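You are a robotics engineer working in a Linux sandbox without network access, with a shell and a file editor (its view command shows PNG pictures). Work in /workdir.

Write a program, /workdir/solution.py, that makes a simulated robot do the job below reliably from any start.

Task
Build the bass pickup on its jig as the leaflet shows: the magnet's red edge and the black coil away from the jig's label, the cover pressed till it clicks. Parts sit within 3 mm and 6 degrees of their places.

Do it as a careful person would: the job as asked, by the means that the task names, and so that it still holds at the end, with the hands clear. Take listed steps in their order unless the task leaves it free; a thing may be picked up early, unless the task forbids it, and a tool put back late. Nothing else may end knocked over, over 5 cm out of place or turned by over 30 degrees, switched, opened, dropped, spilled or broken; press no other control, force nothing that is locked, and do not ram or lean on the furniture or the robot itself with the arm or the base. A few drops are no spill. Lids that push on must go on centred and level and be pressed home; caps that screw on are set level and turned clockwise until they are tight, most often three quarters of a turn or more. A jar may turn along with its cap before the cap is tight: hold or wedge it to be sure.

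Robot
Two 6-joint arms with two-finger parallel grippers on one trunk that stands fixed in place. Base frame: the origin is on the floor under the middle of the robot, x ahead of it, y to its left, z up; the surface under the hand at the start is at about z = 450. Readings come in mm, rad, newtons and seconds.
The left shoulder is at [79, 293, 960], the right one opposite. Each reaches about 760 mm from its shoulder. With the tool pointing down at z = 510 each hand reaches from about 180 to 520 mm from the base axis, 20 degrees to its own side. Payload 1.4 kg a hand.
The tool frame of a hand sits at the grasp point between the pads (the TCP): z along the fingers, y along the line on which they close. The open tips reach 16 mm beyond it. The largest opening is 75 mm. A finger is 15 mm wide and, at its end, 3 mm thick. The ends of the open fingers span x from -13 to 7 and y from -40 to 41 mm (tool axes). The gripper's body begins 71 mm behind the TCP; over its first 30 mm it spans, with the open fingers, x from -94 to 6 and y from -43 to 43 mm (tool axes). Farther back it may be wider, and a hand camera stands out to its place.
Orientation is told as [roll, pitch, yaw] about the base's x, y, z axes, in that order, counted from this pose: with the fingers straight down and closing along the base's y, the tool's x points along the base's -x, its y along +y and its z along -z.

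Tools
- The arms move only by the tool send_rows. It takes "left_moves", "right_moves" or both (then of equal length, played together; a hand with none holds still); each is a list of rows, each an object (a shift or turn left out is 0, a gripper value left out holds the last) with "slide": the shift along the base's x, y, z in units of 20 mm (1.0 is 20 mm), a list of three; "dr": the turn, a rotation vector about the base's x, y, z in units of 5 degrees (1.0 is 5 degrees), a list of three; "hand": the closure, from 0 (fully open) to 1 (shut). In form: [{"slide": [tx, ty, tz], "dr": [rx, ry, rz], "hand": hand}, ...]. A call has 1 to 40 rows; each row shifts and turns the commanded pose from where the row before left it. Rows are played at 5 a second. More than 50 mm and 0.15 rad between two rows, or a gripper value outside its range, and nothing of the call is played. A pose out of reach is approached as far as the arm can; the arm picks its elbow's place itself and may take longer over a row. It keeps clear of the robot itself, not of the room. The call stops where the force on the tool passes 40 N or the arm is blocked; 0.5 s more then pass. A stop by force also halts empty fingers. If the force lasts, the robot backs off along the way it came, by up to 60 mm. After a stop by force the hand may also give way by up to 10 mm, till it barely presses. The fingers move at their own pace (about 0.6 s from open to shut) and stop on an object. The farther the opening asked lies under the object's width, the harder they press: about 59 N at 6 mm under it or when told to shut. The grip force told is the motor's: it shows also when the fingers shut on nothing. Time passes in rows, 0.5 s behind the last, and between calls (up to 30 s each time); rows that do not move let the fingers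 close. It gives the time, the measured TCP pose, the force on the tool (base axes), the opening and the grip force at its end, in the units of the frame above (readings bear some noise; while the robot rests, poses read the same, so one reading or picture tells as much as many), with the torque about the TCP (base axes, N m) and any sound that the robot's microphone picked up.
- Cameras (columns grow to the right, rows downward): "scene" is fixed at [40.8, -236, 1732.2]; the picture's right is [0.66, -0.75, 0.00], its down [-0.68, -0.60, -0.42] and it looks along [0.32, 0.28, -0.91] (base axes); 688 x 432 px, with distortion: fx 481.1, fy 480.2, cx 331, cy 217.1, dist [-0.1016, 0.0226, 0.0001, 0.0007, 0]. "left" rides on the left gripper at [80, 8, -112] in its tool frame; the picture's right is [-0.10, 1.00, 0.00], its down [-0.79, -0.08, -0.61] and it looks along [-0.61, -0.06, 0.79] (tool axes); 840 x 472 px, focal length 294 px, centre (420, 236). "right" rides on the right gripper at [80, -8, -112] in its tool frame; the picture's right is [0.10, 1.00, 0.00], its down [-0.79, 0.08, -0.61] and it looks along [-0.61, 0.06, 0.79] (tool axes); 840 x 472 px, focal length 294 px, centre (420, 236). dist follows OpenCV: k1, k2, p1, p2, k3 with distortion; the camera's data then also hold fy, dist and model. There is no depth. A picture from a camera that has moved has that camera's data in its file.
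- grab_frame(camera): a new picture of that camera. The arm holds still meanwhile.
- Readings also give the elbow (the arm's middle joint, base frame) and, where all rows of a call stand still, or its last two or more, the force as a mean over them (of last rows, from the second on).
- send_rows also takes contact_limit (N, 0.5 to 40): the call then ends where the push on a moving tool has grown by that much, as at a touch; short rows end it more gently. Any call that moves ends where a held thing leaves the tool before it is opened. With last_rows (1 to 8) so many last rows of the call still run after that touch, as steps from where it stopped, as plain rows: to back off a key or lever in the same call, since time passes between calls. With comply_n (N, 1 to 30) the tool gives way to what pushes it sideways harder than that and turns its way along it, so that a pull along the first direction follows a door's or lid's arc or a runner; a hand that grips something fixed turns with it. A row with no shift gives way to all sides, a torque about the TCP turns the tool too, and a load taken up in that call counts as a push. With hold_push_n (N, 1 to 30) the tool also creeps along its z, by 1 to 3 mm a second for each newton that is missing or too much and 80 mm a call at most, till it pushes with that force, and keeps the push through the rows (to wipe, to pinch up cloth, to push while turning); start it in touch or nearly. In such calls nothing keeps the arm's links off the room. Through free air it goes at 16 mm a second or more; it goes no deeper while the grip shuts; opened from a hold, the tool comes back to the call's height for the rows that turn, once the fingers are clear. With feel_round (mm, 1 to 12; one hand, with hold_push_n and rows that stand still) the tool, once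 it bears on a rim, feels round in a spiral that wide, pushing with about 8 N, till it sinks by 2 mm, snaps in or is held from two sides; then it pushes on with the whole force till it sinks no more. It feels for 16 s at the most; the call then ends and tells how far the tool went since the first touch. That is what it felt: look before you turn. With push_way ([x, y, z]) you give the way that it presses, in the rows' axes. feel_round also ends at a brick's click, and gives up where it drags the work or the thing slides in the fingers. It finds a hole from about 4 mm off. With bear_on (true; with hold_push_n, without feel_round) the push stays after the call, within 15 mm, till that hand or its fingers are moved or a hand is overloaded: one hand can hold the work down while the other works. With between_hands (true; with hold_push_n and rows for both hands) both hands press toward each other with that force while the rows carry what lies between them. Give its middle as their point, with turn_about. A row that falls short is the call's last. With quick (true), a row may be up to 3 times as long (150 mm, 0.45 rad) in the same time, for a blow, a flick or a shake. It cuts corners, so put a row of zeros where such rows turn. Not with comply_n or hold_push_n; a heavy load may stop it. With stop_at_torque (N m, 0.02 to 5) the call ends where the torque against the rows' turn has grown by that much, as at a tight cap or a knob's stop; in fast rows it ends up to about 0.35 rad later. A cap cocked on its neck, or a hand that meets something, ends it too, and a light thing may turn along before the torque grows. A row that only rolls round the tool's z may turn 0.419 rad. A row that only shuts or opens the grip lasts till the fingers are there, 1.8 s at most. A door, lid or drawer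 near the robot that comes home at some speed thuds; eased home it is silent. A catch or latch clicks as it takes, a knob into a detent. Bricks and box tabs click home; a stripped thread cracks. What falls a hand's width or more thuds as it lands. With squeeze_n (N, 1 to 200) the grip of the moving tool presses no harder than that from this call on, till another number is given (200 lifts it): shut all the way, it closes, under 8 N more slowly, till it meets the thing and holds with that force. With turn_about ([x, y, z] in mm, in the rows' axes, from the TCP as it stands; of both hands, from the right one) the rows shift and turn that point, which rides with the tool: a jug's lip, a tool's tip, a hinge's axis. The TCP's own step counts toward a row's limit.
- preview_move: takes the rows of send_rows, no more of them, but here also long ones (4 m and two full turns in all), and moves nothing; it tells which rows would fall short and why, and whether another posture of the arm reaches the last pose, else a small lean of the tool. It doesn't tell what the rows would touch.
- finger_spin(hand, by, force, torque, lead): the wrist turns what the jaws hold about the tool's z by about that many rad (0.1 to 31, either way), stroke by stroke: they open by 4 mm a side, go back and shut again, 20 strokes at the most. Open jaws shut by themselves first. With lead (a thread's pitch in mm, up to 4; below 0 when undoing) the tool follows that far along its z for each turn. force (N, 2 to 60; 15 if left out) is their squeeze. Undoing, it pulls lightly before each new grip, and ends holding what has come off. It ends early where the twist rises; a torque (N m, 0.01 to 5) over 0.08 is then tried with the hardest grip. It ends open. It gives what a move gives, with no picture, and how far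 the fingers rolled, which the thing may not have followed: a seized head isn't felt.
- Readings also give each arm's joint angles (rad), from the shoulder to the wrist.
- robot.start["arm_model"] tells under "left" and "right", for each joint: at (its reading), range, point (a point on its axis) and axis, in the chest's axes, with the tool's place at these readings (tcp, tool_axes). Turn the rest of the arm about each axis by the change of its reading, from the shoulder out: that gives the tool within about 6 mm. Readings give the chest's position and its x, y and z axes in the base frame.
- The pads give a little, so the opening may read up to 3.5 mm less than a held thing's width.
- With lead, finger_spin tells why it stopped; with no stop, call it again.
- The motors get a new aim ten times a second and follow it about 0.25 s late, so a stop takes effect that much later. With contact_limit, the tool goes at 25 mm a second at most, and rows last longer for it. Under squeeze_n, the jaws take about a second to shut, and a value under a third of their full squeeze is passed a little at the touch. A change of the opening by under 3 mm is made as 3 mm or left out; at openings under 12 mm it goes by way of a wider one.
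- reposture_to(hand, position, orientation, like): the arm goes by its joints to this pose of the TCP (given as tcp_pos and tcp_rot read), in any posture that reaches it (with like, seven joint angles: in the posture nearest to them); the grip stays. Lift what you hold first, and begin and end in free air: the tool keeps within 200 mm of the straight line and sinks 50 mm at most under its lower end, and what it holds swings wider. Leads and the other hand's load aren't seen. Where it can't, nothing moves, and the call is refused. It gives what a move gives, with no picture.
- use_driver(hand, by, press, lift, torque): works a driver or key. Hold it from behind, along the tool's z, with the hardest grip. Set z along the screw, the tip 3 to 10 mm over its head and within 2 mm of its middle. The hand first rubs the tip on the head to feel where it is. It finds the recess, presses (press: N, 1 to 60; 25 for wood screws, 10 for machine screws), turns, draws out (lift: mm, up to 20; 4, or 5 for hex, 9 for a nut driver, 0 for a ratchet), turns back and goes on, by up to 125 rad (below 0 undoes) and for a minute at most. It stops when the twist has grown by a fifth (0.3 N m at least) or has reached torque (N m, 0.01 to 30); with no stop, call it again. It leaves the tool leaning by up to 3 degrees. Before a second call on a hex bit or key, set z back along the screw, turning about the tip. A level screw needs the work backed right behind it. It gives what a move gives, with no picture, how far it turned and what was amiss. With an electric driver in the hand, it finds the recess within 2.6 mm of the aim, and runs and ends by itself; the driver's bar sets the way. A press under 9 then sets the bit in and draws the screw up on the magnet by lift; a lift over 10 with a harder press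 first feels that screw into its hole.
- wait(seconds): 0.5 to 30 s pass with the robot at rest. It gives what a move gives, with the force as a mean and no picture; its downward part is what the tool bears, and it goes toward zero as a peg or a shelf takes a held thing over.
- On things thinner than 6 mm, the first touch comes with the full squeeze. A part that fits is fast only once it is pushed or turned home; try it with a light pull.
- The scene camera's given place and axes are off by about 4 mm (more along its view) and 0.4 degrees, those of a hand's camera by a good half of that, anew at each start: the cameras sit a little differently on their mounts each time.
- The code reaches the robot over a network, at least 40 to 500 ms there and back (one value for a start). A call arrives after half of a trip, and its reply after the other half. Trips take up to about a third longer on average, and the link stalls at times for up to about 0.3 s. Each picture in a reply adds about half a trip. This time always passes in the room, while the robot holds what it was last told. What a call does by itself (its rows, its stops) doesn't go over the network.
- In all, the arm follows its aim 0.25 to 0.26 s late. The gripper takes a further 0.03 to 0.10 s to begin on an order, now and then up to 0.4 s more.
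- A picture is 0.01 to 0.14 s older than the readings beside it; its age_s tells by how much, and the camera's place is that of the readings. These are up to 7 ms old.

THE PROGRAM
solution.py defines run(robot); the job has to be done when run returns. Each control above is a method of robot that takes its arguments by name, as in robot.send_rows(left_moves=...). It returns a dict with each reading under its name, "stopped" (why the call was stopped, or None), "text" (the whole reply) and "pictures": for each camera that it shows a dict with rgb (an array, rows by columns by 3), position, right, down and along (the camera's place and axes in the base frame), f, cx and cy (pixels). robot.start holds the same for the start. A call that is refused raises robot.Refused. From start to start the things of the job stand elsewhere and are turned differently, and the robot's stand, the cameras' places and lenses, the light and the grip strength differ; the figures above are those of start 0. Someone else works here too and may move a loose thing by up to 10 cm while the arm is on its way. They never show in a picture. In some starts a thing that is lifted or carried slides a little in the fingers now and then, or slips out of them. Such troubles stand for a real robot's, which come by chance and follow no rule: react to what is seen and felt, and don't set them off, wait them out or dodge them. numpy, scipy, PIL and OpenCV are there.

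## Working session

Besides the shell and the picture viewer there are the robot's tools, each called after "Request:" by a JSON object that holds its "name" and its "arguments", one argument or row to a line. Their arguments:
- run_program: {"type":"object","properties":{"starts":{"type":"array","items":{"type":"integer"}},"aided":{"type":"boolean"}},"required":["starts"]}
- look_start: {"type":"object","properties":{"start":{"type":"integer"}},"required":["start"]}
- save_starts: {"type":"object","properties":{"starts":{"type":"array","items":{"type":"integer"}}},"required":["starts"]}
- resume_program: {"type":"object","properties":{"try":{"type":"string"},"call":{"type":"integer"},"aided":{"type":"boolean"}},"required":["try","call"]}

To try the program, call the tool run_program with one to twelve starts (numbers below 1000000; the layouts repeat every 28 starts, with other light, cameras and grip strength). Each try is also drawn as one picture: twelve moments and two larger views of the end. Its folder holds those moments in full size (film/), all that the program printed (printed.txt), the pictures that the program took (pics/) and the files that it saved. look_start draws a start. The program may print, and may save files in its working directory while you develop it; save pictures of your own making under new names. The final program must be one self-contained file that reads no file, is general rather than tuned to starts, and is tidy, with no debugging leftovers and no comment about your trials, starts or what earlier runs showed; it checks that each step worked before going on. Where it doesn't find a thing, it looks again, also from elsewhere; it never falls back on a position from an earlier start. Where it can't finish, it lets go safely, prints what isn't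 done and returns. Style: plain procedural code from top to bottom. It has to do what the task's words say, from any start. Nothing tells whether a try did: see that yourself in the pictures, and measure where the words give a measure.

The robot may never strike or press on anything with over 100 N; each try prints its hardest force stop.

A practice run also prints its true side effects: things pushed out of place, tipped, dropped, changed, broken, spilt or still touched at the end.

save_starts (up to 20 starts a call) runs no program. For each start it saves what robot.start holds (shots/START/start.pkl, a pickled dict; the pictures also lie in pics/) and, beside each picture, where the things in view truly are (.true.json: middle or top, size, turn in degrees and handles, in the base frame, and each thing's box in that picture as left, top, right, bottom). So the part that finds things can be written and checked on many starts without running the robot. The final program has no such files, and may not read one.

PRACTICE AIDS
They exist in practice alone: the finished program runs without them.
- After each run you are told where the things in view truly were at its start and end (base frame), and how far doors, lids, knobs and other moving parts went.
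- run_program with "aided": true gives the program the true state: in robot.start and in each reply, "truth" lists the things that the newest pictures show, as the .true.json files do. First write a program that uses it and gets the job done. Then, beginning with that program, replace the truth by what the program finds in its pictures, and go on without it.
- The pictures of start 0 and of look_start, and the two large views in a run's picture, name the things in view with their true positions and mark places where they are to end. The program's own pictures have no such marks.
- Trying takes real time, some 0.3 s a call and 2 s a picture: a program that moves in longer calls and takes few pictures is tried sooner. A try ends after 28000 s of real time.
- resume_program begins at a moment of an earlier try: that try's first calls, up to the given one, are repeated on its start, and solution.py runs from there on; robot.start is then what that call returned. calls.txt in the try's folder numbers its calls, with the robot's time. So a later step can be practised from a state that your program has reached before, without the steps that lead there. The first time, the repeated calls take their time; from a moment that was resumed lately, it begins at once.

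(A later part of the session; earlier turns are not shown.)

```bash
cd /workdir && cat src/g_act.py
```

```text
# ---------------------------------------------------------------- looking and handling

SURVEY = (   # for the left hand: x, y, z, yaw and lean
    (260, 270, 880, 0, -8), (260, 80, 880, 0, -8), (380, 90, 880, 0, -3), (380, 290, 880, 0, -5),
    (500, 290, 870, 0, 0), (530, 110, 870, -10, 15), (540, 230, 860, -80, 10), (420, 130, 910, -90, 0),
    (290, 130, 880, -80, 10), (430, 150, 870, 55, 0), (430, 60, 850, -90, 10), (420, 30, 840, -80, 30),
    (420, 40, 850, -20, 20), (400, 40, 880, 40, 15))
CARRY_Z = BENCH_Z + 56       # everything on the bench is lower than this
HOVER = 4.0
IN_HAND = spread([0.5, 0.15, 1.0], [0.5, 2.0, 0.5])
SLIPPED = spread([2.5, 0.3, 2.5], [0.7, 5.0, 0.7])
PRESENT = {"pole": 0.25}     # the share of its edges that shows a thing to be there


def lowest_point(hand, tool):
    points = gripper_at(tool, ARMS[hand]["opening"])
    if JOB["held"]:
        corners = box_corners(JOB["held"]["shape"]["boxes"]).reshape(-1, 3)
        points = np.vstack([points, carry(tool @ JOB["held"]["grip"], corners)])
    return points[:, 2].min()


def raised(hand, tool):
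    """The pose above this one at which the hand and its load clear everything."""
    return shift(z=max(CARRY_Z - lowest_point(hand, tool), 0)) @ tool


def swing_to(hand, pose, opening=None):
    """Moves over everything on the bench, evenly in the joints."""
    if lowest_point(hand, tool_pose(hand)) < CARRY_Z - 6:
        slide_to(hand, raised(hand, tool_pose(hand)), 8)
    ARMS[hand]["bias"] = np.zeros(6)
    here, there = true_joints(hand), joints_for(hand, pose)
    if np.isnan(there).any():
        return False
    count = 2 + int(max(1.6 * row_size(row_between(tool_at(hand, here), pose)), abs(there - here).max() / 0.1))
    path = np.linspace(here, there, count + 1)[1:]
    higher = joints_for(hand, np.array([raised(hand, tool_at(hand, q)) for q in path]))
    return follow(hand, np.where(np.isnan(higher).any(1)[:, None], path, higher), opening)


def park(hand):
    swing_to(hand, hand_pose(270, SIDE[hand] * 420, 970, 0, 0), FULL_OPENING)


def use(hand):
    """Clears the other hand away."""
    for other in SIDE:
        if other != hand and tool_pose(other)[2, 3] < 950:
            park(other)


def take_view(hand):
    reply = JOB["robot"].grab_frame(camera=hand)
    listen(reply)
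    return make_view(hand, reply["pictures"][hand])


def survey():
    """Tours the bench with both cameras, each time a little differently, and gives the views."""
    views = []
    for hand, side in SIDE.items():
        use(hand)
        for k, stop in enumerate(SURVEY):
            x, y, z, yaw, lean = stop + RNG.uniform(-1, 1, 5) * [10, 25, 5, 10, 3] * (JOB["setbacks"] > 0)
            swing_to(hand, hand_pose(x, side * y, z, rad(side * yaw), rad(lean)), FULL_OPENING * (k % 4 == 0))
            views.append(take_view(hand))
    return views


def near_things(view):
    return [thing for thing in THINGS.values()
            if thing is not JOB["held"] and norm(thing["pose"][:3, 3] - view["pose"][:3, 3]) < 380]


def fit_held(view):
    """Measures how the held thing lies in the fingers."""
    held, tool, bias = JOB["held"], view["tool"], view["bias"]
    view["bias"] = np.zeros(6)
    place_view(view)
    inward = twist_map(inv(held["first grip"]))
    held.update(pose=view["tool"] @ held["grip"], prior=view["tool"] @ held["first grip"],
                spread=inward @ IN_HAND @ inward.T)
    twist, held["score"] = search([view], held, inward @ SLIPPED @ inward.T, (MEDIUM, FINE), 600, 20)
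    held["pose"] = held["pose"] @ twist_pose(twist)
    adjust([view], [held], (2, 1.5, 1.5), looseness=1e-3)
    held["grip"] = inv(view["tool"]) @ held["pose"]
    view["bias"] = bias
    place_view(view)
    held["pose"] = tool @ held["grip"]


def look(hand, sought=None, scope=1.0):
    """Takes a picture and corrects by it the hand's pose, the held thing's and that of a sought thing.

    Gives the share of the sought thing's edges that the picture shows.
    """
    view = take_view(hand)
    if JOB["held"]:
        fit_held(view)
    adjust([view], [thing for thing in near_things(view) if thing is not sought], (5, 3, 2, 1.5), looseness=3)
    score = 0.0
    if sought:
        twist, score = search([view], sought, sought["freedom"] * 0.1 * scope ** 2 + KNOWN, (MEDIUM, FINE), 900, 25)
        if score > PRESENT.get(sought["kind"], 0.45):
            sought["pose"] = sought["pose"] @ twist_pose(twist)
            sought["spread"] = sought["freedom"]
            adjust([view], near_things(view), (2, 1.5), looseness=3)
            settle(sought)
    ARMS[hand]["bias"] = view["bias"]
    if JOB["held"]:
        JOB["held"]["pose"] = view["tool"] @ JOB["held"]["grip"]
    return score


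def still_there(hand, thing, scope=1.0):
    return look(hand, thing, scope) > PRESENT.get(thing["kind"], 0.45)


def holding(hand):
    """Whether the fingers' opening still fits the held thing; if not, it counts as lost."""
    if JOB["held"] and not -4.5 < ARMS[hand]["opening"] - JOB["held"]["width"] < 2.5:
        JOB["let_go"][JOB["held"]["name"]] = work_pose(hand)
        JOB["held"] = None
    return JOB["held"] is not None


def hover_over(hand, pose, height):
    """Slides the work frame to this height over a pose, on the line that the shoulder takes down to it."""
    q = joints_for(hand, pose @ inv(work_frame()))
    if np.isnan(q).any():
        return False
    q[1] += height / joint_effects(hand, q)[1, 2]
    return slide_to(hand, tool_at(hand, q))


def line_up(hand, base, offset, hover, tolerance, slack):
    """Looks and nudges until the work frame hovers so high over a pose, on the line that the shoulder takes to it.

    The pose is an offset from a base thing. The tolerance holds across that line, the slack along it; both
    are eased from look to look. Tells whether they were met.
    """
    held = JOB["held"]
    span = 20 if not held else held["shape"]["size"][0] * (held["kind"] != "pole")
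    for count in range(24):
        if held:
            look(hand)
        if not (holding(hand) if held else still_there(hand, base, 0.5)):
            return False
        goal, here = base["pose"] @ offset, work_pose(hand)
        turn = Rotation.from_matrix(goal[:3, :3] @ here[:3, :3].T).as_rotvec()
        effects = joint_effects(hand, true_joints(hand)) * [1, 1, 1, span] * STEERED[:, None]
        change = np.linalg.lstsq(effects.T, np.r_[(goal - here)[:3, 3], span * turn[2]], rcond=None)[0]
        across = change[3:] @ effects[3:]
        across -= effects[1] * across[2] / effects[1, 2]
        miss, high, ease = norm(across[:2]) + abs(across[3]), (here - goal)[2, 3] - hover, 1.06 ** count
        trace(count, miss, high, turn, across)
        if miss > 9 or norm(turn[:2]) > rad(3.5) * ease:
            hover_over(hand, goal, hover)
        elif abs(high) > slack * ease:
            dip(hand, high - np.sign(high))
        elif miss > tolerance * ease:
            needed = abs(change) * norm(effects, axis=1) > 0.35 * tolerance * ease
            nudge(hand, np.clip(change, -0.012, 0.012) * needed * WRIST)
        else:
            return True
    return False


def pick(thing, plan):
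    """Looks at the thing, straddles it, looks again and grips it. Tells whether it is held."""
    hand, approach = plan["hand"], plan["approach"]
    thing["pose"] = plan["pose"]
    settle(thing)
    use(hand)
    if not (swing_to(hand, raised(hand, thing["pose"] @ approach), plan["opening"]) and still_there(hand, thing)):
        return False
    top = carry(thing["pose"], box_corners(thing["shape"]["boxes"]).reshape(-1, 3))[:, 2].max()
    for height, tolerance, slack in ((top + 5 - lowest_point(hand, thing["pose"] @ approach), plan["gap"] / 3, 3.5),
                                     (0, 1.2, 2.2 if thing["kind"] == "pole" else 1.4)):
        tool = shift(z=height) @ thing["pose"] @ approach
        slide_to(hand, tool)
        if not line_up(hand, thing, inv(thing["pose"]) @ tool @ work_frame(), 0, tolerance, slack):
            return False
    off = pose_twist(inv(work_pose(hand)) @ thing["pose"] @ approach @ work_frame())
    grip = work_frame() @ twist_pose(off * [1, 0, 1, 0, 1, 0]) @ inv(plan["grasp"] @ work_frame())
    set_fingers(hand, 0)
    thing.update({"grip": grip, "first grip": grip, "width": plan["width"]})
    JOB["held"] = thing
    if holding(hand):
        slide_to(hand, raised(hand, tool_pose(hand)), 6)
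    return holding(hand)


def height_over(hand, base, offset):
    """How high the held thing's underside is over its place."""
    return (inv(base["pose"] @ offset) @ work_pose(hand))[2, 3]


def tool_for(base, offset, height):
    return base["pose"] @ offset @ shift(z=height) @ inv(work_frame())


def lower_on(hand, base, offset, step):
    """Lines the held thing up over its guides and lowers it onto them. Tells whether it went on."""
    entry = offset @ shift(z=step["entry"])
    return (hover_over(hand, base["pose"] @ entry, HOVER + 1)
            and line_up(hand, base, entry, HOVER, step["tolerance"], 2.7)
            and dip(hand, height_over(hand, base, entry) + 1.5))


def hook_on(hand, base, offset, step):
    """Hooks the held frame's far corner over its guide, draws it against the guide and lowers the rest.

    Tells whether it went on.
    """
    corner = np.where(inv(work_frame())[:2, 3] > 0, -1, 1)
    entry = offset @ shift(z=step["entry"])
    hooked = entry @ twist_pose([*4 * corner, 0, -corner[1] * rad(4.5), corner[0] * rad(2.7), 0])
    if not (hover_over(hand, base["pose"] @ hooked, 9) and line_up(hand, base, hooked, 8, step["tolerance"], 2.5)):
        return False
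    dip(hand, height_over(hand, base, entry) - 2)
    for _ in range(3):
        draw(hand, (base["pose"] @ entry @ shift(*-5 * corner) - work_pose(hand))[:3, 3])
        if dip(hand, height_over(hand, base, entry) + 1.5):
            return True
    return False


def enter(hand, base, offset, step):
    """Sets the held thing on its guides and takes it down them. Tells whether it is seen to have gone down."""
    if not (hook_on if step["kind"] == "ring" else lower_on)(hand, base, offset, step):
        return False
    slide_to(hand, tool_for(base, offset, step["drop"] - 1.5), 2)
    look(hand)
    return holding(hand) and height_over(hand, base, offset) < step["entry"] - 1.5


def let_go(hand):
    """Opens the fingers as far as there is room, and lifts them away."""
    held = JOB["held"]
    openings = np.minimum(held["width"] + np.array([10, 7, 5]), FULL_OPENING)
    room = clearance(np.tile(shift(z=2) @ tool_pose(hand), (3, 1, 1)), openings, held)
    held["pose"] = JOB["let_go"][held["name"]] = work_pose(hand)
    set_fingers(hand, openings[np.minimum(room, 1).argmax()])
    JOB["held"] = None
    slide_to(hand, raised(hand, tool_pose(hand)), 5)


def place(hand, base, offset, step):
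    """Brings the held thing to its place, or without a step to a spot on the bench. Tells whether it got there."""
    held = JOB["held"]
    swing_to(hand, raised(hand, tool_for(base, offset, step["entry"] + 10 if step else 0)))
    for _ in range(6):
        if not holding(hand):
            return False
        look(hand)
        if not step:
            slide_to(hand, tool_for(base, offset, -1.5))
            break
        if enter(hand, base, offset, step):
            break
        if holding(hand):
            slide_to(hand, shift(z=step["entry"] + 12 - height_over(hand, base, offset)) @ tool_pose(hand))
    else:
        return False
    if not holding(hand):
        return False
    let_go(hand)
    held["pose"] = base["pose"] @ offset
    held["freedom"] = STANDING if held["kind"] == "pole" else ON_BENCH
    settle(held)
    return True


def push_home(thing, force):
    """Presses on the thing's highest part with shut fingertips. Gives the hand that did it, or None."""
    boxes = thing["shape"]["boxes"]
    tops = np.c_[(boxes[:, :2] + boxes[:, 3:5]) / 2, boxes[:, 5]]
    spot = tops[carry(thing["pose"], tops)[:, 2].argmax()]
    options = []
    for hand in SIDE:
        for offset in [hand_pose(*spot, rad(yaw), rad(lean)) for yaw in range(0, 360, 15) for lean in range(-10, 31, 5)]:
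            tool = thing["pose"] @ offset @ inv(work_frame())
            cost = pose_cost(hand, (shift(z=6) @ tool)[None], 0)[0]
            if np.isfinite(cost) and not np.isnan(joints_for(hand, tool)).any():
                options.append((cost + abs(joint_effects(hand, joints_for(hand, tool))[3:, 2]).max() / 20, hand, offset))
    if not options:
        return None
    _, hand, offset = min(options, key=lambda option: option[0])
    use(hand)
    swing_to(hand, raised(hand, tool_for(thing, offset, 0)), 0)
    look(hand)
    if hover_over(hand, thing["pose"] @ offset, 8) and line_up(hand, thing, offset, 6, 1.5, 3):
        dip(hand, 10)
        press(hand, force)
    slide_to(hand, raised(hand, tool_pose(hand)), 5)
    set_fingers(hand, FULL_OPENING)
    return hand
```

```bash
cd /workdir && cat src/h_job.py
```

```text
# ---------------------------------------------------------------- the job

def step_of(name, kind, on, at, entry, drop, tolerance):
    """A part goes to a place on another.

    Its guides begin at the height entry and take it within the tolerance; it is let go at the height drop.
    """
    return {"name": name, "kind": kind, "on": on, "at": at, "entry": entry, "drop": drop, "tolerance": tolerance}


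STEPS = [step_of("plate", "plate", "jig", (0, 0, 16), 12.5, 0, 0.9),
         step_of("magnet", "magnet", "plate", (0, 0, 2.5), 4, 0, 0.9),
         step_of("cream coil", "coil", "plate", (0, -12, 10.5), 8.5, 0, 0.8),
         step_of("black coil", "coil", "plate", (0, 12, 10.5), 8.5, 5.8, 0.8)]
STEPS += [step_of(f"pole in hole {k + 1} of the {coil}", "pole", coil, (x, 0, -8), 20, 12, 0.5)
          for coil in ("black coil", "cream coil") for k, x in enumerate(POLE_HOLES)]
STEPS += [step_of("cover", "cover", "plate", (0, 0, 2.5), 20, 4, 1.0),
          step_of("ring", "ring", "cover", (0, 0, 0), 23, 18, 1.5)]
PUSHES = {"pole": 7, "cover": 34, "ring": 10}   # the parts that may be pressed home, and how hard


def done(step):
    return step["name"] in THINGS and not THINGS[step["name"]]["loose"]


def parts_for(step):
    return loose_poles() if step["kind"] == "pole" else [THINGS[step["name"]]] if step["name"] in THINGS else []


def nearest_place(thing, step):
    """The pose that completes the step and is nearest to the thing's, and the twist from there to the thing."""
    places = THINGS[step["on"]]["pose"] @ places_for(step)
    place = min(places, key=lambda place: norm(pose_twist(inv(place) @ thing["pose"])[3:]))
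    return place, pose_twist(inv(place) @ thing["pose"])


def on_guides(thing, step):
    off = nearest_place(thing, step)[1]
    return norm(off[:2]) < 3 and off[2] < step["entry"] + 2 and norm(off[3:]) < rad(15)


def seated(thing, step):
    """Whether the thing is seen to lie in its place; if so, it is noted as built in."""
    place, off = nearest_place(thing, step)
    if norm(off[:2]) > 2 or off[2] > (3.5 if step["kind"] == "pole" else 2.2) or norm(off[3:5]) > rad(3):
        return False
    if step["kind"] == "cover" and not JOB["clicked"]:
        return False
    del THINGS[thing["name"]]
    settle(add_thing(step["name"], step["kind"], place, KNOWN))
    THINGS[step["name"]]["loose"] = False
    return True


def inspect(hand, thing):
    """Looks how a thing lies on its guides. Tells whether it is there."""
    thing["freedom"] = ON_GUIDES
    return still_there(hand, thing, 4)


def fetch(step):
    """Picks up a part for the step, first of all one that is stuck there. Gives the hand that holds it, or None."""
    for thing in sorted(parts_for(step), key=lambda thing: not on_guides(thing, step)):
        plan = choose_grasp(thing, step)
        if plan:
            if pick(thing, plan):
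                return plan["hand"]
            JOB["misses"].append(carry(thing["pose"], thing["shape"]["size"] * UP / 2))
            set_fingers(plan["hand"], plan["opening"])
            return None
    return None


def bring(step):
    """Sets a part on the guides of the step, with a change of grip if need be. Gives the part, or None."""
    for _ in range(4):
        hand = fetch(step)
        if not hand:
            return None
        thing = JOB["held"]
        home = inv(THINGS["jig"]["pose"]) @ thing["prior"]
        look(hand)
        base, offset, final = choose_place(hand, step) or (THINGS["jig"], home, False)
        JOB["clicked"] = False
        if not place(hand, base, offset, step if final else None):
            if holding(hand):
                place(hand, THINGS["jig"], home, None)
            return None
        if final:
            return thing if inspect(hand, thing) else None
    return None


def build_in(step):
    """Tries to carry out a step. Tells whether it is done."""
    there = [thing for thing in parts_for(step) if on_guides(thing, step)]
    if there and seated(there[0], step):
        return True
    thing = there[0] if there and step["kind"] in PUSHES and not JOB.get("pressed") else bring(step)
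    JOB["pressed"] = False
    for _ in range(3):
        if not thing or not on_guides(thing, step):
            return False
        if seated(thing, step):
            return True
        hand = step["kind"] in PUSHES and push_home(thing, PUSHES[step["kind"]])
        JOB["pressed"] = True
        if not (hand and inspect(hand, thing)):
            return False
    return seated(thing, step)


def run(robot):
    set_up(robot)
    for hand in SIDE:
        park(hand)
    known = False
    for step in STEPS:
        JOB.update(setbacks=0, pressed=False)
        while not done(step) and JOB["setbacks"] < 6:
            known = (known or find_everything(survey(), step)) and build_in(step)
            JOB["setbacks"] += 1
        if not done(step):
            print("Not done:", ", ".join(step["name"] for step in STEPS if not done(step)))
            break
    for hand in SIDE:
        park(hand)
```

```bash
cd /workdir && cat src/a_head.py src/b_arm.py
```

```text
"""Builds the bass pickup on its jig, guided by the two hand cameras.

Lengths are in mm, angles in rad, poses are 4x4 matrices in the base frame.
A part's own frame lies in the middle of its underside, x along its length.
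"""
import cv2
import numpy as np
from scipy import fft
from scipy.linalg import block_diag
from scipy.spatial.transform import Rotation

inv = np.linalg.inv
norm = np.linalg.norm
rad = np.radians
RNG = np.random.default_rng(0)
UP = np.array([0.0, 0.0, 1.0])
BENCH_Z = 740.0
SIDE = {"left": 1, "right": -1}

JOB = {}      # the robot, its last reply and the progress of the work
ARMS = {}     # per hand: command, readings and calibration
THINGS = {}   # per name: shape and pose of all that has been found


# ---------------------------------------------------------------- geometry

def shift(x=0.0, y=0.0, z=0.0):
    pose = np.eye(4)
    pose[:3, 3] = x, y, z
    return pose


def spin(axis, angle):
    """Rotation about the x (0), y (1) or z (2) axis; angle may be an array."""
    pose = np.tile(np.eye(4), np.shape(angle) + (1, 1))
    i, j = (axis + 1) % 3, (axis + 2) % 3
    pose[..., i, i] = pose[..., j, j] = np.cos(angle)
    pose[..., j, i] = np.sin(angle)
    pose[..., i, j] = -np.sin(angle)
    return pose


def twist_pose(twist):
    """Pose (or poses) from a shift and a rotation vector."""
    twist = np.asarray(twist, float)
    pose = np.tile(np.eye(4), twist.shape[:-1] + (1, 1))
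    pose[..., :3, :3] = Rotation.from_rotvec(twist[..., 3:]).as_matrix()
    pose[..., :3, 3] = twist[..., :3]
    return pose


def pose_twist(pose):
    return np.r_[pose[:3, 3], Rotation.from_matrix(pose[:3, :3]).as_rotvec()]


def twist_map(pose):
    """The matrix that turns twists in the pose's own frame into twists in the frame that it is given in."""
    turn = pose[:3, :3]
    return np.block([[turn, np.cross(pose[:3, 3], turn.T).T], [0 * turn, turn]])


def carry(pose, points):
    """Points of a pose's frame in the frame that it is given in; a stack of poses gives a stack of them."""
    points = np.asarray(points, float) @ np.swapaxes(pose[..., :3, :3], -1, -2)
    return points + (pose[:3, 3] if pose.ndim == 2 else pose[..., None, :3, 3])


def heading(pose):
    return np.arctan2(pose[1, 0], pose[0, 0])


def on_bench(x, y, yaw=0.0, height=0.0):
    return shift(x, y, BENCH_Z + height) @ spin(2, yaw)


def spread(mm, degrees):
    """Covariance of a pose from its standard deviations (one or three each)."""
    return np.diag(np.r_[np.ones(3) * mm, rad(np.ones(3) * degrees)] ** 2)


# ---------------------------------------------------------------- the arms

SHOULDER_OUT, UPPER_ARM, FOREARM, WRIST_LINK = 20.0, 264.0, (245.0, 60.0), 74.0
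WRIST_TO_TCP = np.array([44.0, 0.0, 166.3])
JOINT_LOW = np.array([-2.58, -1.535, 0.035, -1.535, 0.035, -2.059])
JOINT_HIGH = np.array([2.58, 2.059, 3.054, 1.535, 3.106, 2.059])
POINTING_DOWN = np.diag([-1.0, 1.0, -1.0, 1.0])
FULL_OPENING = 75.0

FRICTION = rad([0.4, 0.5, 1.0, 1.25, 1.1, 0.8])       # how far a moving joint trails its command
LOAD_FRICTION = rad([0.0, 0.125, 0.0, 0.0, 0.0, 0.0])  # and how much more for each N m
DROOP = rad([0.0, 0.1, 0.3, 0.0, 0.0, 0.0])           # middle of that band
BACKLASH = rad([0.065, 0.0, 0.0, 0.0, 0.065, 0.03])   # reading minus link, by the side that is driven
FLEX = np.array([0.12, 0.04, 0.04, 0.04, 0.05, 0.05])
STIFFNESS = np.array([80, 80, 80, 10, 10, 10])        # N m for each rad of command beyond the joint
RESTING = rad([0.2, -0.1, -0.3, 0.0, 0.37, 0.3])      # command less reading at which a joint does not creep
PULSE = np.array([1.8, 1.55, 1.5, 1.25, 1.4, 1.25])   # the shortest pulse that moves a joint, in units of its friction
STEERED = np.array([0, 1, 0, 1, 1, 1])                # the joints that make fine corrections
WRIST = np.array([0, 0, 0, 1, 1, 1])

# An arm's errors: six each of joint offsets, sag under load, camera mount and root.
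USUAL_ERRORS = np.r_[np.zeros(6), rad([0, 0.06, 0.03, 0.45, 0.75, 0]), np.zeros(6), 0, 0, -1.5, 0, rad(-0.7), 0]
ERROR_SPREAD = np.r_[rad([2, 1, 1, 2.5, 2, 2]), rad([0.001, 0.06, 0.12, 0.3, 0.4, 0.001]),
                     2.2, 2.2, 2.8, rad([0.3, 0.3, 0.3]), 3, 2, 3, rad([0.25, 0.5, 0.001])]


def arm_root(hand, as_read=False):
    return ARMS[hand]["root"] @ twist_pose(ARMS[hand]["errors"][18:] * (not as_read))


def arm_chain(hand, q, as_read=False):
    """Tool pose at joint angles q, with a point on each joint's axis and the axis."""
    side = SIDE[hand]
    links = ((arm_root(hand, as_read), 2, q[0]),
             (shift(SHOULDER_OUT), 1, q[1]),
             (shift(z=UPPER_ARM), 1, q[2] - np.pi / 2),
             (shift(FOREARM[0], 0, FOREARM[1]), 1, q[3]),
             (shift(WRIST_LINK), 2, side * (q[4] - np.pi / 2)),
             (np.eye(4), 0, q[5]))
    pose, points, axes = np.eye(4), [], []
    for link, axis, angle in links:
        pose = pose @ link @ spin(axis, angle)
        points.append(pose[:3, 3])
        axes.append(pose[:3, axis])
    axes[4] = axes[4] * side
    return pose @ spin(1, np.pi / 2) @ shift(*WRIST_TO_TCP), np.array(points), np.array(axes)


def tool_at(hand, q, as_read=False):
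    return arm_chain(hand, q, as_read)[0]


def joints_for(hand, pose, as_read=False):
    """Joint angles for one tool pose or a stack of them; NaN where out of reach."""
    pose = inv(arm_root(hand, as_read)) @ pose
    turn = pose[..., :3, :3]
    wrist = pose[..., :3, 3] - turn @ WRIST_TO_TCP
    swing = np.arctan2(wrist[..., 1], wrist[..., 0])
    local = spin(2, -swing)[..., :3, :3] @ turn
    sideways = np.arcsin(np.clip(local[..., 1, 2], -1, 1))
    pitch = np.arctan2(-local[..., 2, 2], local[..., 0, 2])
    rest = (spin(2, -sideways) @ spin(1, -pitch))[..., :3, :3] @ local
    roll = np.arctan2(rest[..., 2, 1], rest[..., 1, 1])
    out = np.hypot(wrist[..., 0], wrist[..., 1]) - SHOULDER_OUT - WRIST_LINK * np.cos(pitch)
    up = wrist[..., 2] + WRIST_LINK * np.sin(pitch)
    span = np.hypot(out, up)
    cosine = (UPPER_ARM ** 2 + span ** 2 - norm(FOREARM) ** 2) / (2 * UPPER_ARM * span)
    shoulder = np.arctan2(out, up) - np.arccos(np.where(abs(cosine) <= 1, cosine, np.nan))
    forearm = np.arctan2(FOREARM[1], FOREARM[0]) - np.arctan2(
        up - UPPER_ARM * np.cos(shoulder), out - UPPER_ARM * np.sin(shoulder))
    return np.stack([swing, shoulder, forearm - shoulder + np.pi / 2, pitch - forearm,
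                     np.pi / 2 + SIDE[hand] * sideways, roll], -1)


def joint_room(q):
    """Angle left to the nearest joint limit or to the stretched elbow; -1 out of reach."""
    room = np.minimum(q - JOINT_LOW, JOINT_HIGH - q).min(-1)
    return np.nan_to_num(np.minimum(room, (q[..., 2] - 0.45) / 2), nan=-1.0)


def gravity_load(hand, q):
    """Weight moment on each joint, in N m."""
    pose, points, axes = arm_chain(hand, q)
    masses = ((1, 1.4, (points[1] + points[2]) / 2), (2, 1.0, (points[2] + points[3]) / 2),
              (3, 0.45, points[4]), (5, 0.8, carry(pose, [-35, 0, -100])))
    load = np.zeros(6)
    for joint, mass, centre in masses:
        moment = np.cross(centre - points[:joint + 1], -0.00981 * mass * UP)
        load[:joint + 1] += (moment * axes[:joint + 1]).sum(1)
    return load


def joint_error(hand, q):
    """True joint angles less those that are read, as far as calibrated."""
    errors = ARMS[hand]["errors"]
    return errors[:6] + errors[6:12] * gravity_load(hand, q)


def read_pose(reply, hand):
    pose = shift(*reply[hand + "_tcp_pos"])
    pose[:3, :3] = Rotation.from_euler("xyz", reply[hand + "_tcp_rot"]).as_matrix()
    return pose @ POINTING_DOWN


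def friction(hand, q):
    return FRICTION + LOAD_FRICTION * abs(gravity_load(hand, q))


def read_joints(reply, hand):
    """The joint angles as read, refined by the tool's position, which is told more finely."""
    q = np.delete(reply[hand + "_joint angles"], 2) * [-SIDE[hand], 1, 1, 1, 1, -SIDE[hand]]
    tool, points, axes = arm_chain(hand, q, True)
    return q + np.linalg.pinv(np.cross(axes, tool[:3, 3] - points).T) @ (reply[hand + "_tcp_pos"] - tool[:3, 3])


def listen(reply):
    JOB["clicked"] |= any(sound in reply["text"] for sound in ("click", "snap"))


def take_readings(reply):
    """Stores each arm's joint angles, freed of the give between motor and link."""
    JOB["reply"] = reply
    listen(reply)
    for hand, arm in ARMS.items():
        q = read_joints(reply, hand)
        lead = arm["command"] - q
        arm["q"] = q - BACKLASH * np.tanh(lead / (0.1 * FRICTION)) - FLEX * lead
        arm["opening"] = reply[hand + "_opening"]


def true_joints(hand):
    arm = ARMS[hand]
    return arm["q"] + joint_error(hand, arm["q"]) + arm["bias"]


def tool_pose(hand):
    return tool_at(hand, true_joints(hand))


def set_up(robot):
    JOB.clear()
    THINGS.clear()
    JOB.update(robot=robot, held=None, clicked=False, misses=[], setbacks=0, let_go={})
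    start = robot.start
    for hand in SIDE:
        points = np.array(start["arm_model"][hand]["point"]) + start["chest position"]
        ARMS[hand] = {"root": shift(points[0, 0], points[0, 1], points[1, 2]), "errors": USUAL_ERRORS,
                      "bias": np.zeros(6), "pulse": np.tile(PULSE, (2, 1))}
        ARMS[hand]["command"] = read_joints(start, hand)
        ARMS[hand]["mount"] = inv(read_pose(start, hand)) @ camera_pose(start["pictures"][hand])
    take_readings(start)
    for hand in SIDE:
        reset_command(hand)


# ---------------------------------------------------------------- motion

def row_between(first, second):
    turn = Rotation.from_matrix(second[:3, :3] @ first[:3, :3].T).as_rotvec(degrees=True)
    return {"slide": ((second[:3, 3] - first[:3, 3]) / 20).tolist(), "dr": (turn / 5).tolist()}


def row_size(row):
    """A row's length as a share of the longest that is played."""
    return max(norm(row["slide"]) * 20 / 49, rad(norm(row["dr"]) * 5) / 0.147)


def reset_command(hand):
    """Where the arm's command is not known, sets it to a pose just above where the arm stands."""
    arm = ARMS[hand]
    arm["command"] = read_joints(JOB["reply"], hand)
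    pose = shift(z=3) @ tool_at(hand, arm["command"], True)
    angles = Rotation.from_matrix((pose @ POINTING_DOWN)[:3, :3]).as_euler("xyz")
    try:
        reply = JOB["robot"].reposture_to(hand=hand, position=pose[:3, 3].tolist(), orientation=angles.tolist())
        arm["command"] = joints_for(hand, pose, True)
        take_readings(reply)
    except JOB["robot"].Refused:
        pass
    arm["rest"] = arm["command"]


def play(hand, commands, opening=None):
    """Sends joint commands, in one row each or as many as it takes. Tells whether all were played."""
    arm = ARMS[hand]
    steps, last = [], arm["command"]
    for command in commands:
        command = np.clip(command, JOINT_LOW + 0.01, JOINT_HIGH - 0.01)
        command[2] = max(command[2], 0.36)
        count = 1 + int(1.1 * row_size(row_between(tool_at(hand, last), tool_at(hand, command))))
        steps += list(np.linspace(last, command, count + 1)[1:])
        last = command
    for first in range(0, len(steps), 40):
        chunk = steps[first:first + 40]
        poses = [tool_at(hand, q, True) for q in [arm["command"]] + chunk]
        rows = [row_between(a, b) for a, b in zip(poses, poses[1:])]
        if opening is not None:
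            rows[0]["hand"] = float(np.clip(1 - opening / FULL_OPENING, 0, 1))
        reply = JOB["robot"].send_rows(**{hand + "_moves": rows})
        arm["command"] = chunk[-1]
        take_readings(reply)
        if reply["stopped"] or "out of reach" in reply["text"]:
            reset_command(hand)
            return False
    return True


def set_fingers(hand, opening):
    play(hand, [ARMS[hand]["command"]] * 6, opening)


def follow(hand, path, opening=None):
    """Moves along true joint angles, leading each joint by its friction, and lets the joints rest."""
    arm = ARMS[hand]
    if np.isnan(path).any():
        return False
    path = np.array([arm["q"]] + [q - joint_error(hand, q) - arm["bias"] for q in path])
    leads = np.clip(np.diff(path, axis=0) * len(path) / rad(0.3), -1, 1) * friction(hand, path[-1])
    commands = [path[0] - DROOP + 0.9 * leads[0]] + list(path[1:] - DROOP + leads)
    arm["rest"] = path[-1] + RESTING
    return play(hand, commands + [commands[-1]] * 2 + [(commands[-1] + arm["rest"]) / 2, arm["rest"]], opening)


def slide_to(hand, pose, step=3.0):
    """Moves the tool along a straight line, by about step mm a row."""
    here = tool_pose(hand)
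    way = pose_twist(inv(here) @ pose)
    count = 2 + int((norm(way[:3]) + 100 * norm(way[3:])) / step)
    return follow(hand, joints_for(hand, here @ twist_pose(np.linspace(0, 1, count + 1)[1:, None] * way)))


def nudge(hand, change):
    """Turns joints by fractions of a degree with one short pulse, and learns how strong a pulse they need."""
    arm = ARMS[hand]
    before, way, band = arm["q"], np.sign(change), friction(hand, arm["q"])
    index = (way > 0).astype(int), np.arange(6)
    pulse = before + way * (arm["pulse"][index] * band + 2.2 * abs(change)) - DROOP
    rest = np.where(way, before + change / 2 + RESTING, arm["rest"])
    play(hand, [np.where(way, pulse, rest), rest, rest])
    arm["rest"] = np.where(way, arm["q"] + RESTING, arm["rest"])
    arm["pulse"][index] += np.clip(way * (change - (arm["q"] - before)) / band, -0.12, 0.12)
    arm["pulse"] = np.clip(arm["pulse"], PULSE - 0.5, PULSE + 0.9)


def work_frame():
    """What is being steered, in the tool's frame: the held thing, or else the fingertips."""
    return JOB["held"]["grip"] if JOB["held"] else shift(z=FINGER_TIP)


def work_pose(hand):
    return tool_pose(hand) @ work_frame()


def joint_effects(hand, q):
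    """How the work frame moves with each joint: along x, y and z, and about the upright."""
    tool, points, axes = arm_chain(hand, q)
    return np.c_[np.cross(axes, (tool @ work_frame())[:3, 3] - points), axes[:, 2]]


def dip(hand, depth):
    """Lowers the work frame, or raises it, by the shoulder alone. Tells whether it went that far."""
    arm, way = ARMS[hand], np.sign(depth)
    goal, per_mm = work_pose(hand)[2, 3] - depth, -1 / joint_effects(hand, true_joints(hand))[1, 2]
    command = arm["rest"].copy()
    command[1] = arm["q"][1] - DROOP[1] + 0.6 * way * friction(hand, arm["q"])[1]
    for _ in range(int(abs(depth) / 1.5) + 9):
        command[1] += 1.5 * way * per_mm
        if not play(hand, np.linspace(arm["command"], command, 3)[1:]):
            return False
        arrived = way * (work_pose(hand)[2, 3] - goal) < 0
        if arrived:
            break
    command[1] = arm["q"][1] + RESTING[1]
    arm["rest"] = command
    play(hand, np.linspace(arm["command"], command, 4)[1:])
    return arrived


def draw(hand, way):
    """Draws the work frame sideways by the wrist alone, which then goes on pulling at what has stopped it."""
    arm = ARMS[hand]
    change = np.linalg.solve(joint_effects(hand, true_joints(hand))[3:, [0, 1, 3]].T, np.r_[way[:2], 0])
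    arm["rest"] = arm["rest"].copy()
    arm["rest"][3:] = arm["q"][3:] + change + np.sign(change) * FRICTION[3:]
    play(hand, np.linspace(arm["command"], arm["rest"], 9)[1:])


def press(hand, force):
    """Pushes straight down, harder and harder, until just after a click or up to the force; then lets up."""
    arm = ARMS[hand]
    start, rest = work_pose(hand), arm["rest"]
    for push in np.arange(4, force + 1, 3):
        heard = JOB["clicked"]
        torques = -push / 1000 * joint_effects(hand, true_joints(hand))[:, 2]
        lead = torques / STIFFNESS
        command = rest + lead + np.clip(lead, -FRICTION, FRICTION) * (abs(torques) > 1)
        if not play(hand, list(np.linspace(arm["command"], command, 4)[1:]) + [command]):
            return
        if heard and push > 15 or norm((work_pose(hand) - start)[:2, 3]) > 8:
            break
    play(hand, np.linspace(arm["command"], rest, 7)[1:])


def hand_pose(x, y, z, yaw, lean):
    """Tool pose whose camera looks toward yaw, the hand leaning back by lean."""
    return shift(x, y, z) @ spin(2, yaw) @ spin(1, -lean) @ POINTING_DOWN


def camera_pose(picture):
    axes = np.array([picture["right"], picture["down"], picture["along"]]).T
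    pose = shift(*picture["position"])
    pose[:3, :3] = Rotation.from_matrix(axes).as_matrix()
    return pose
```

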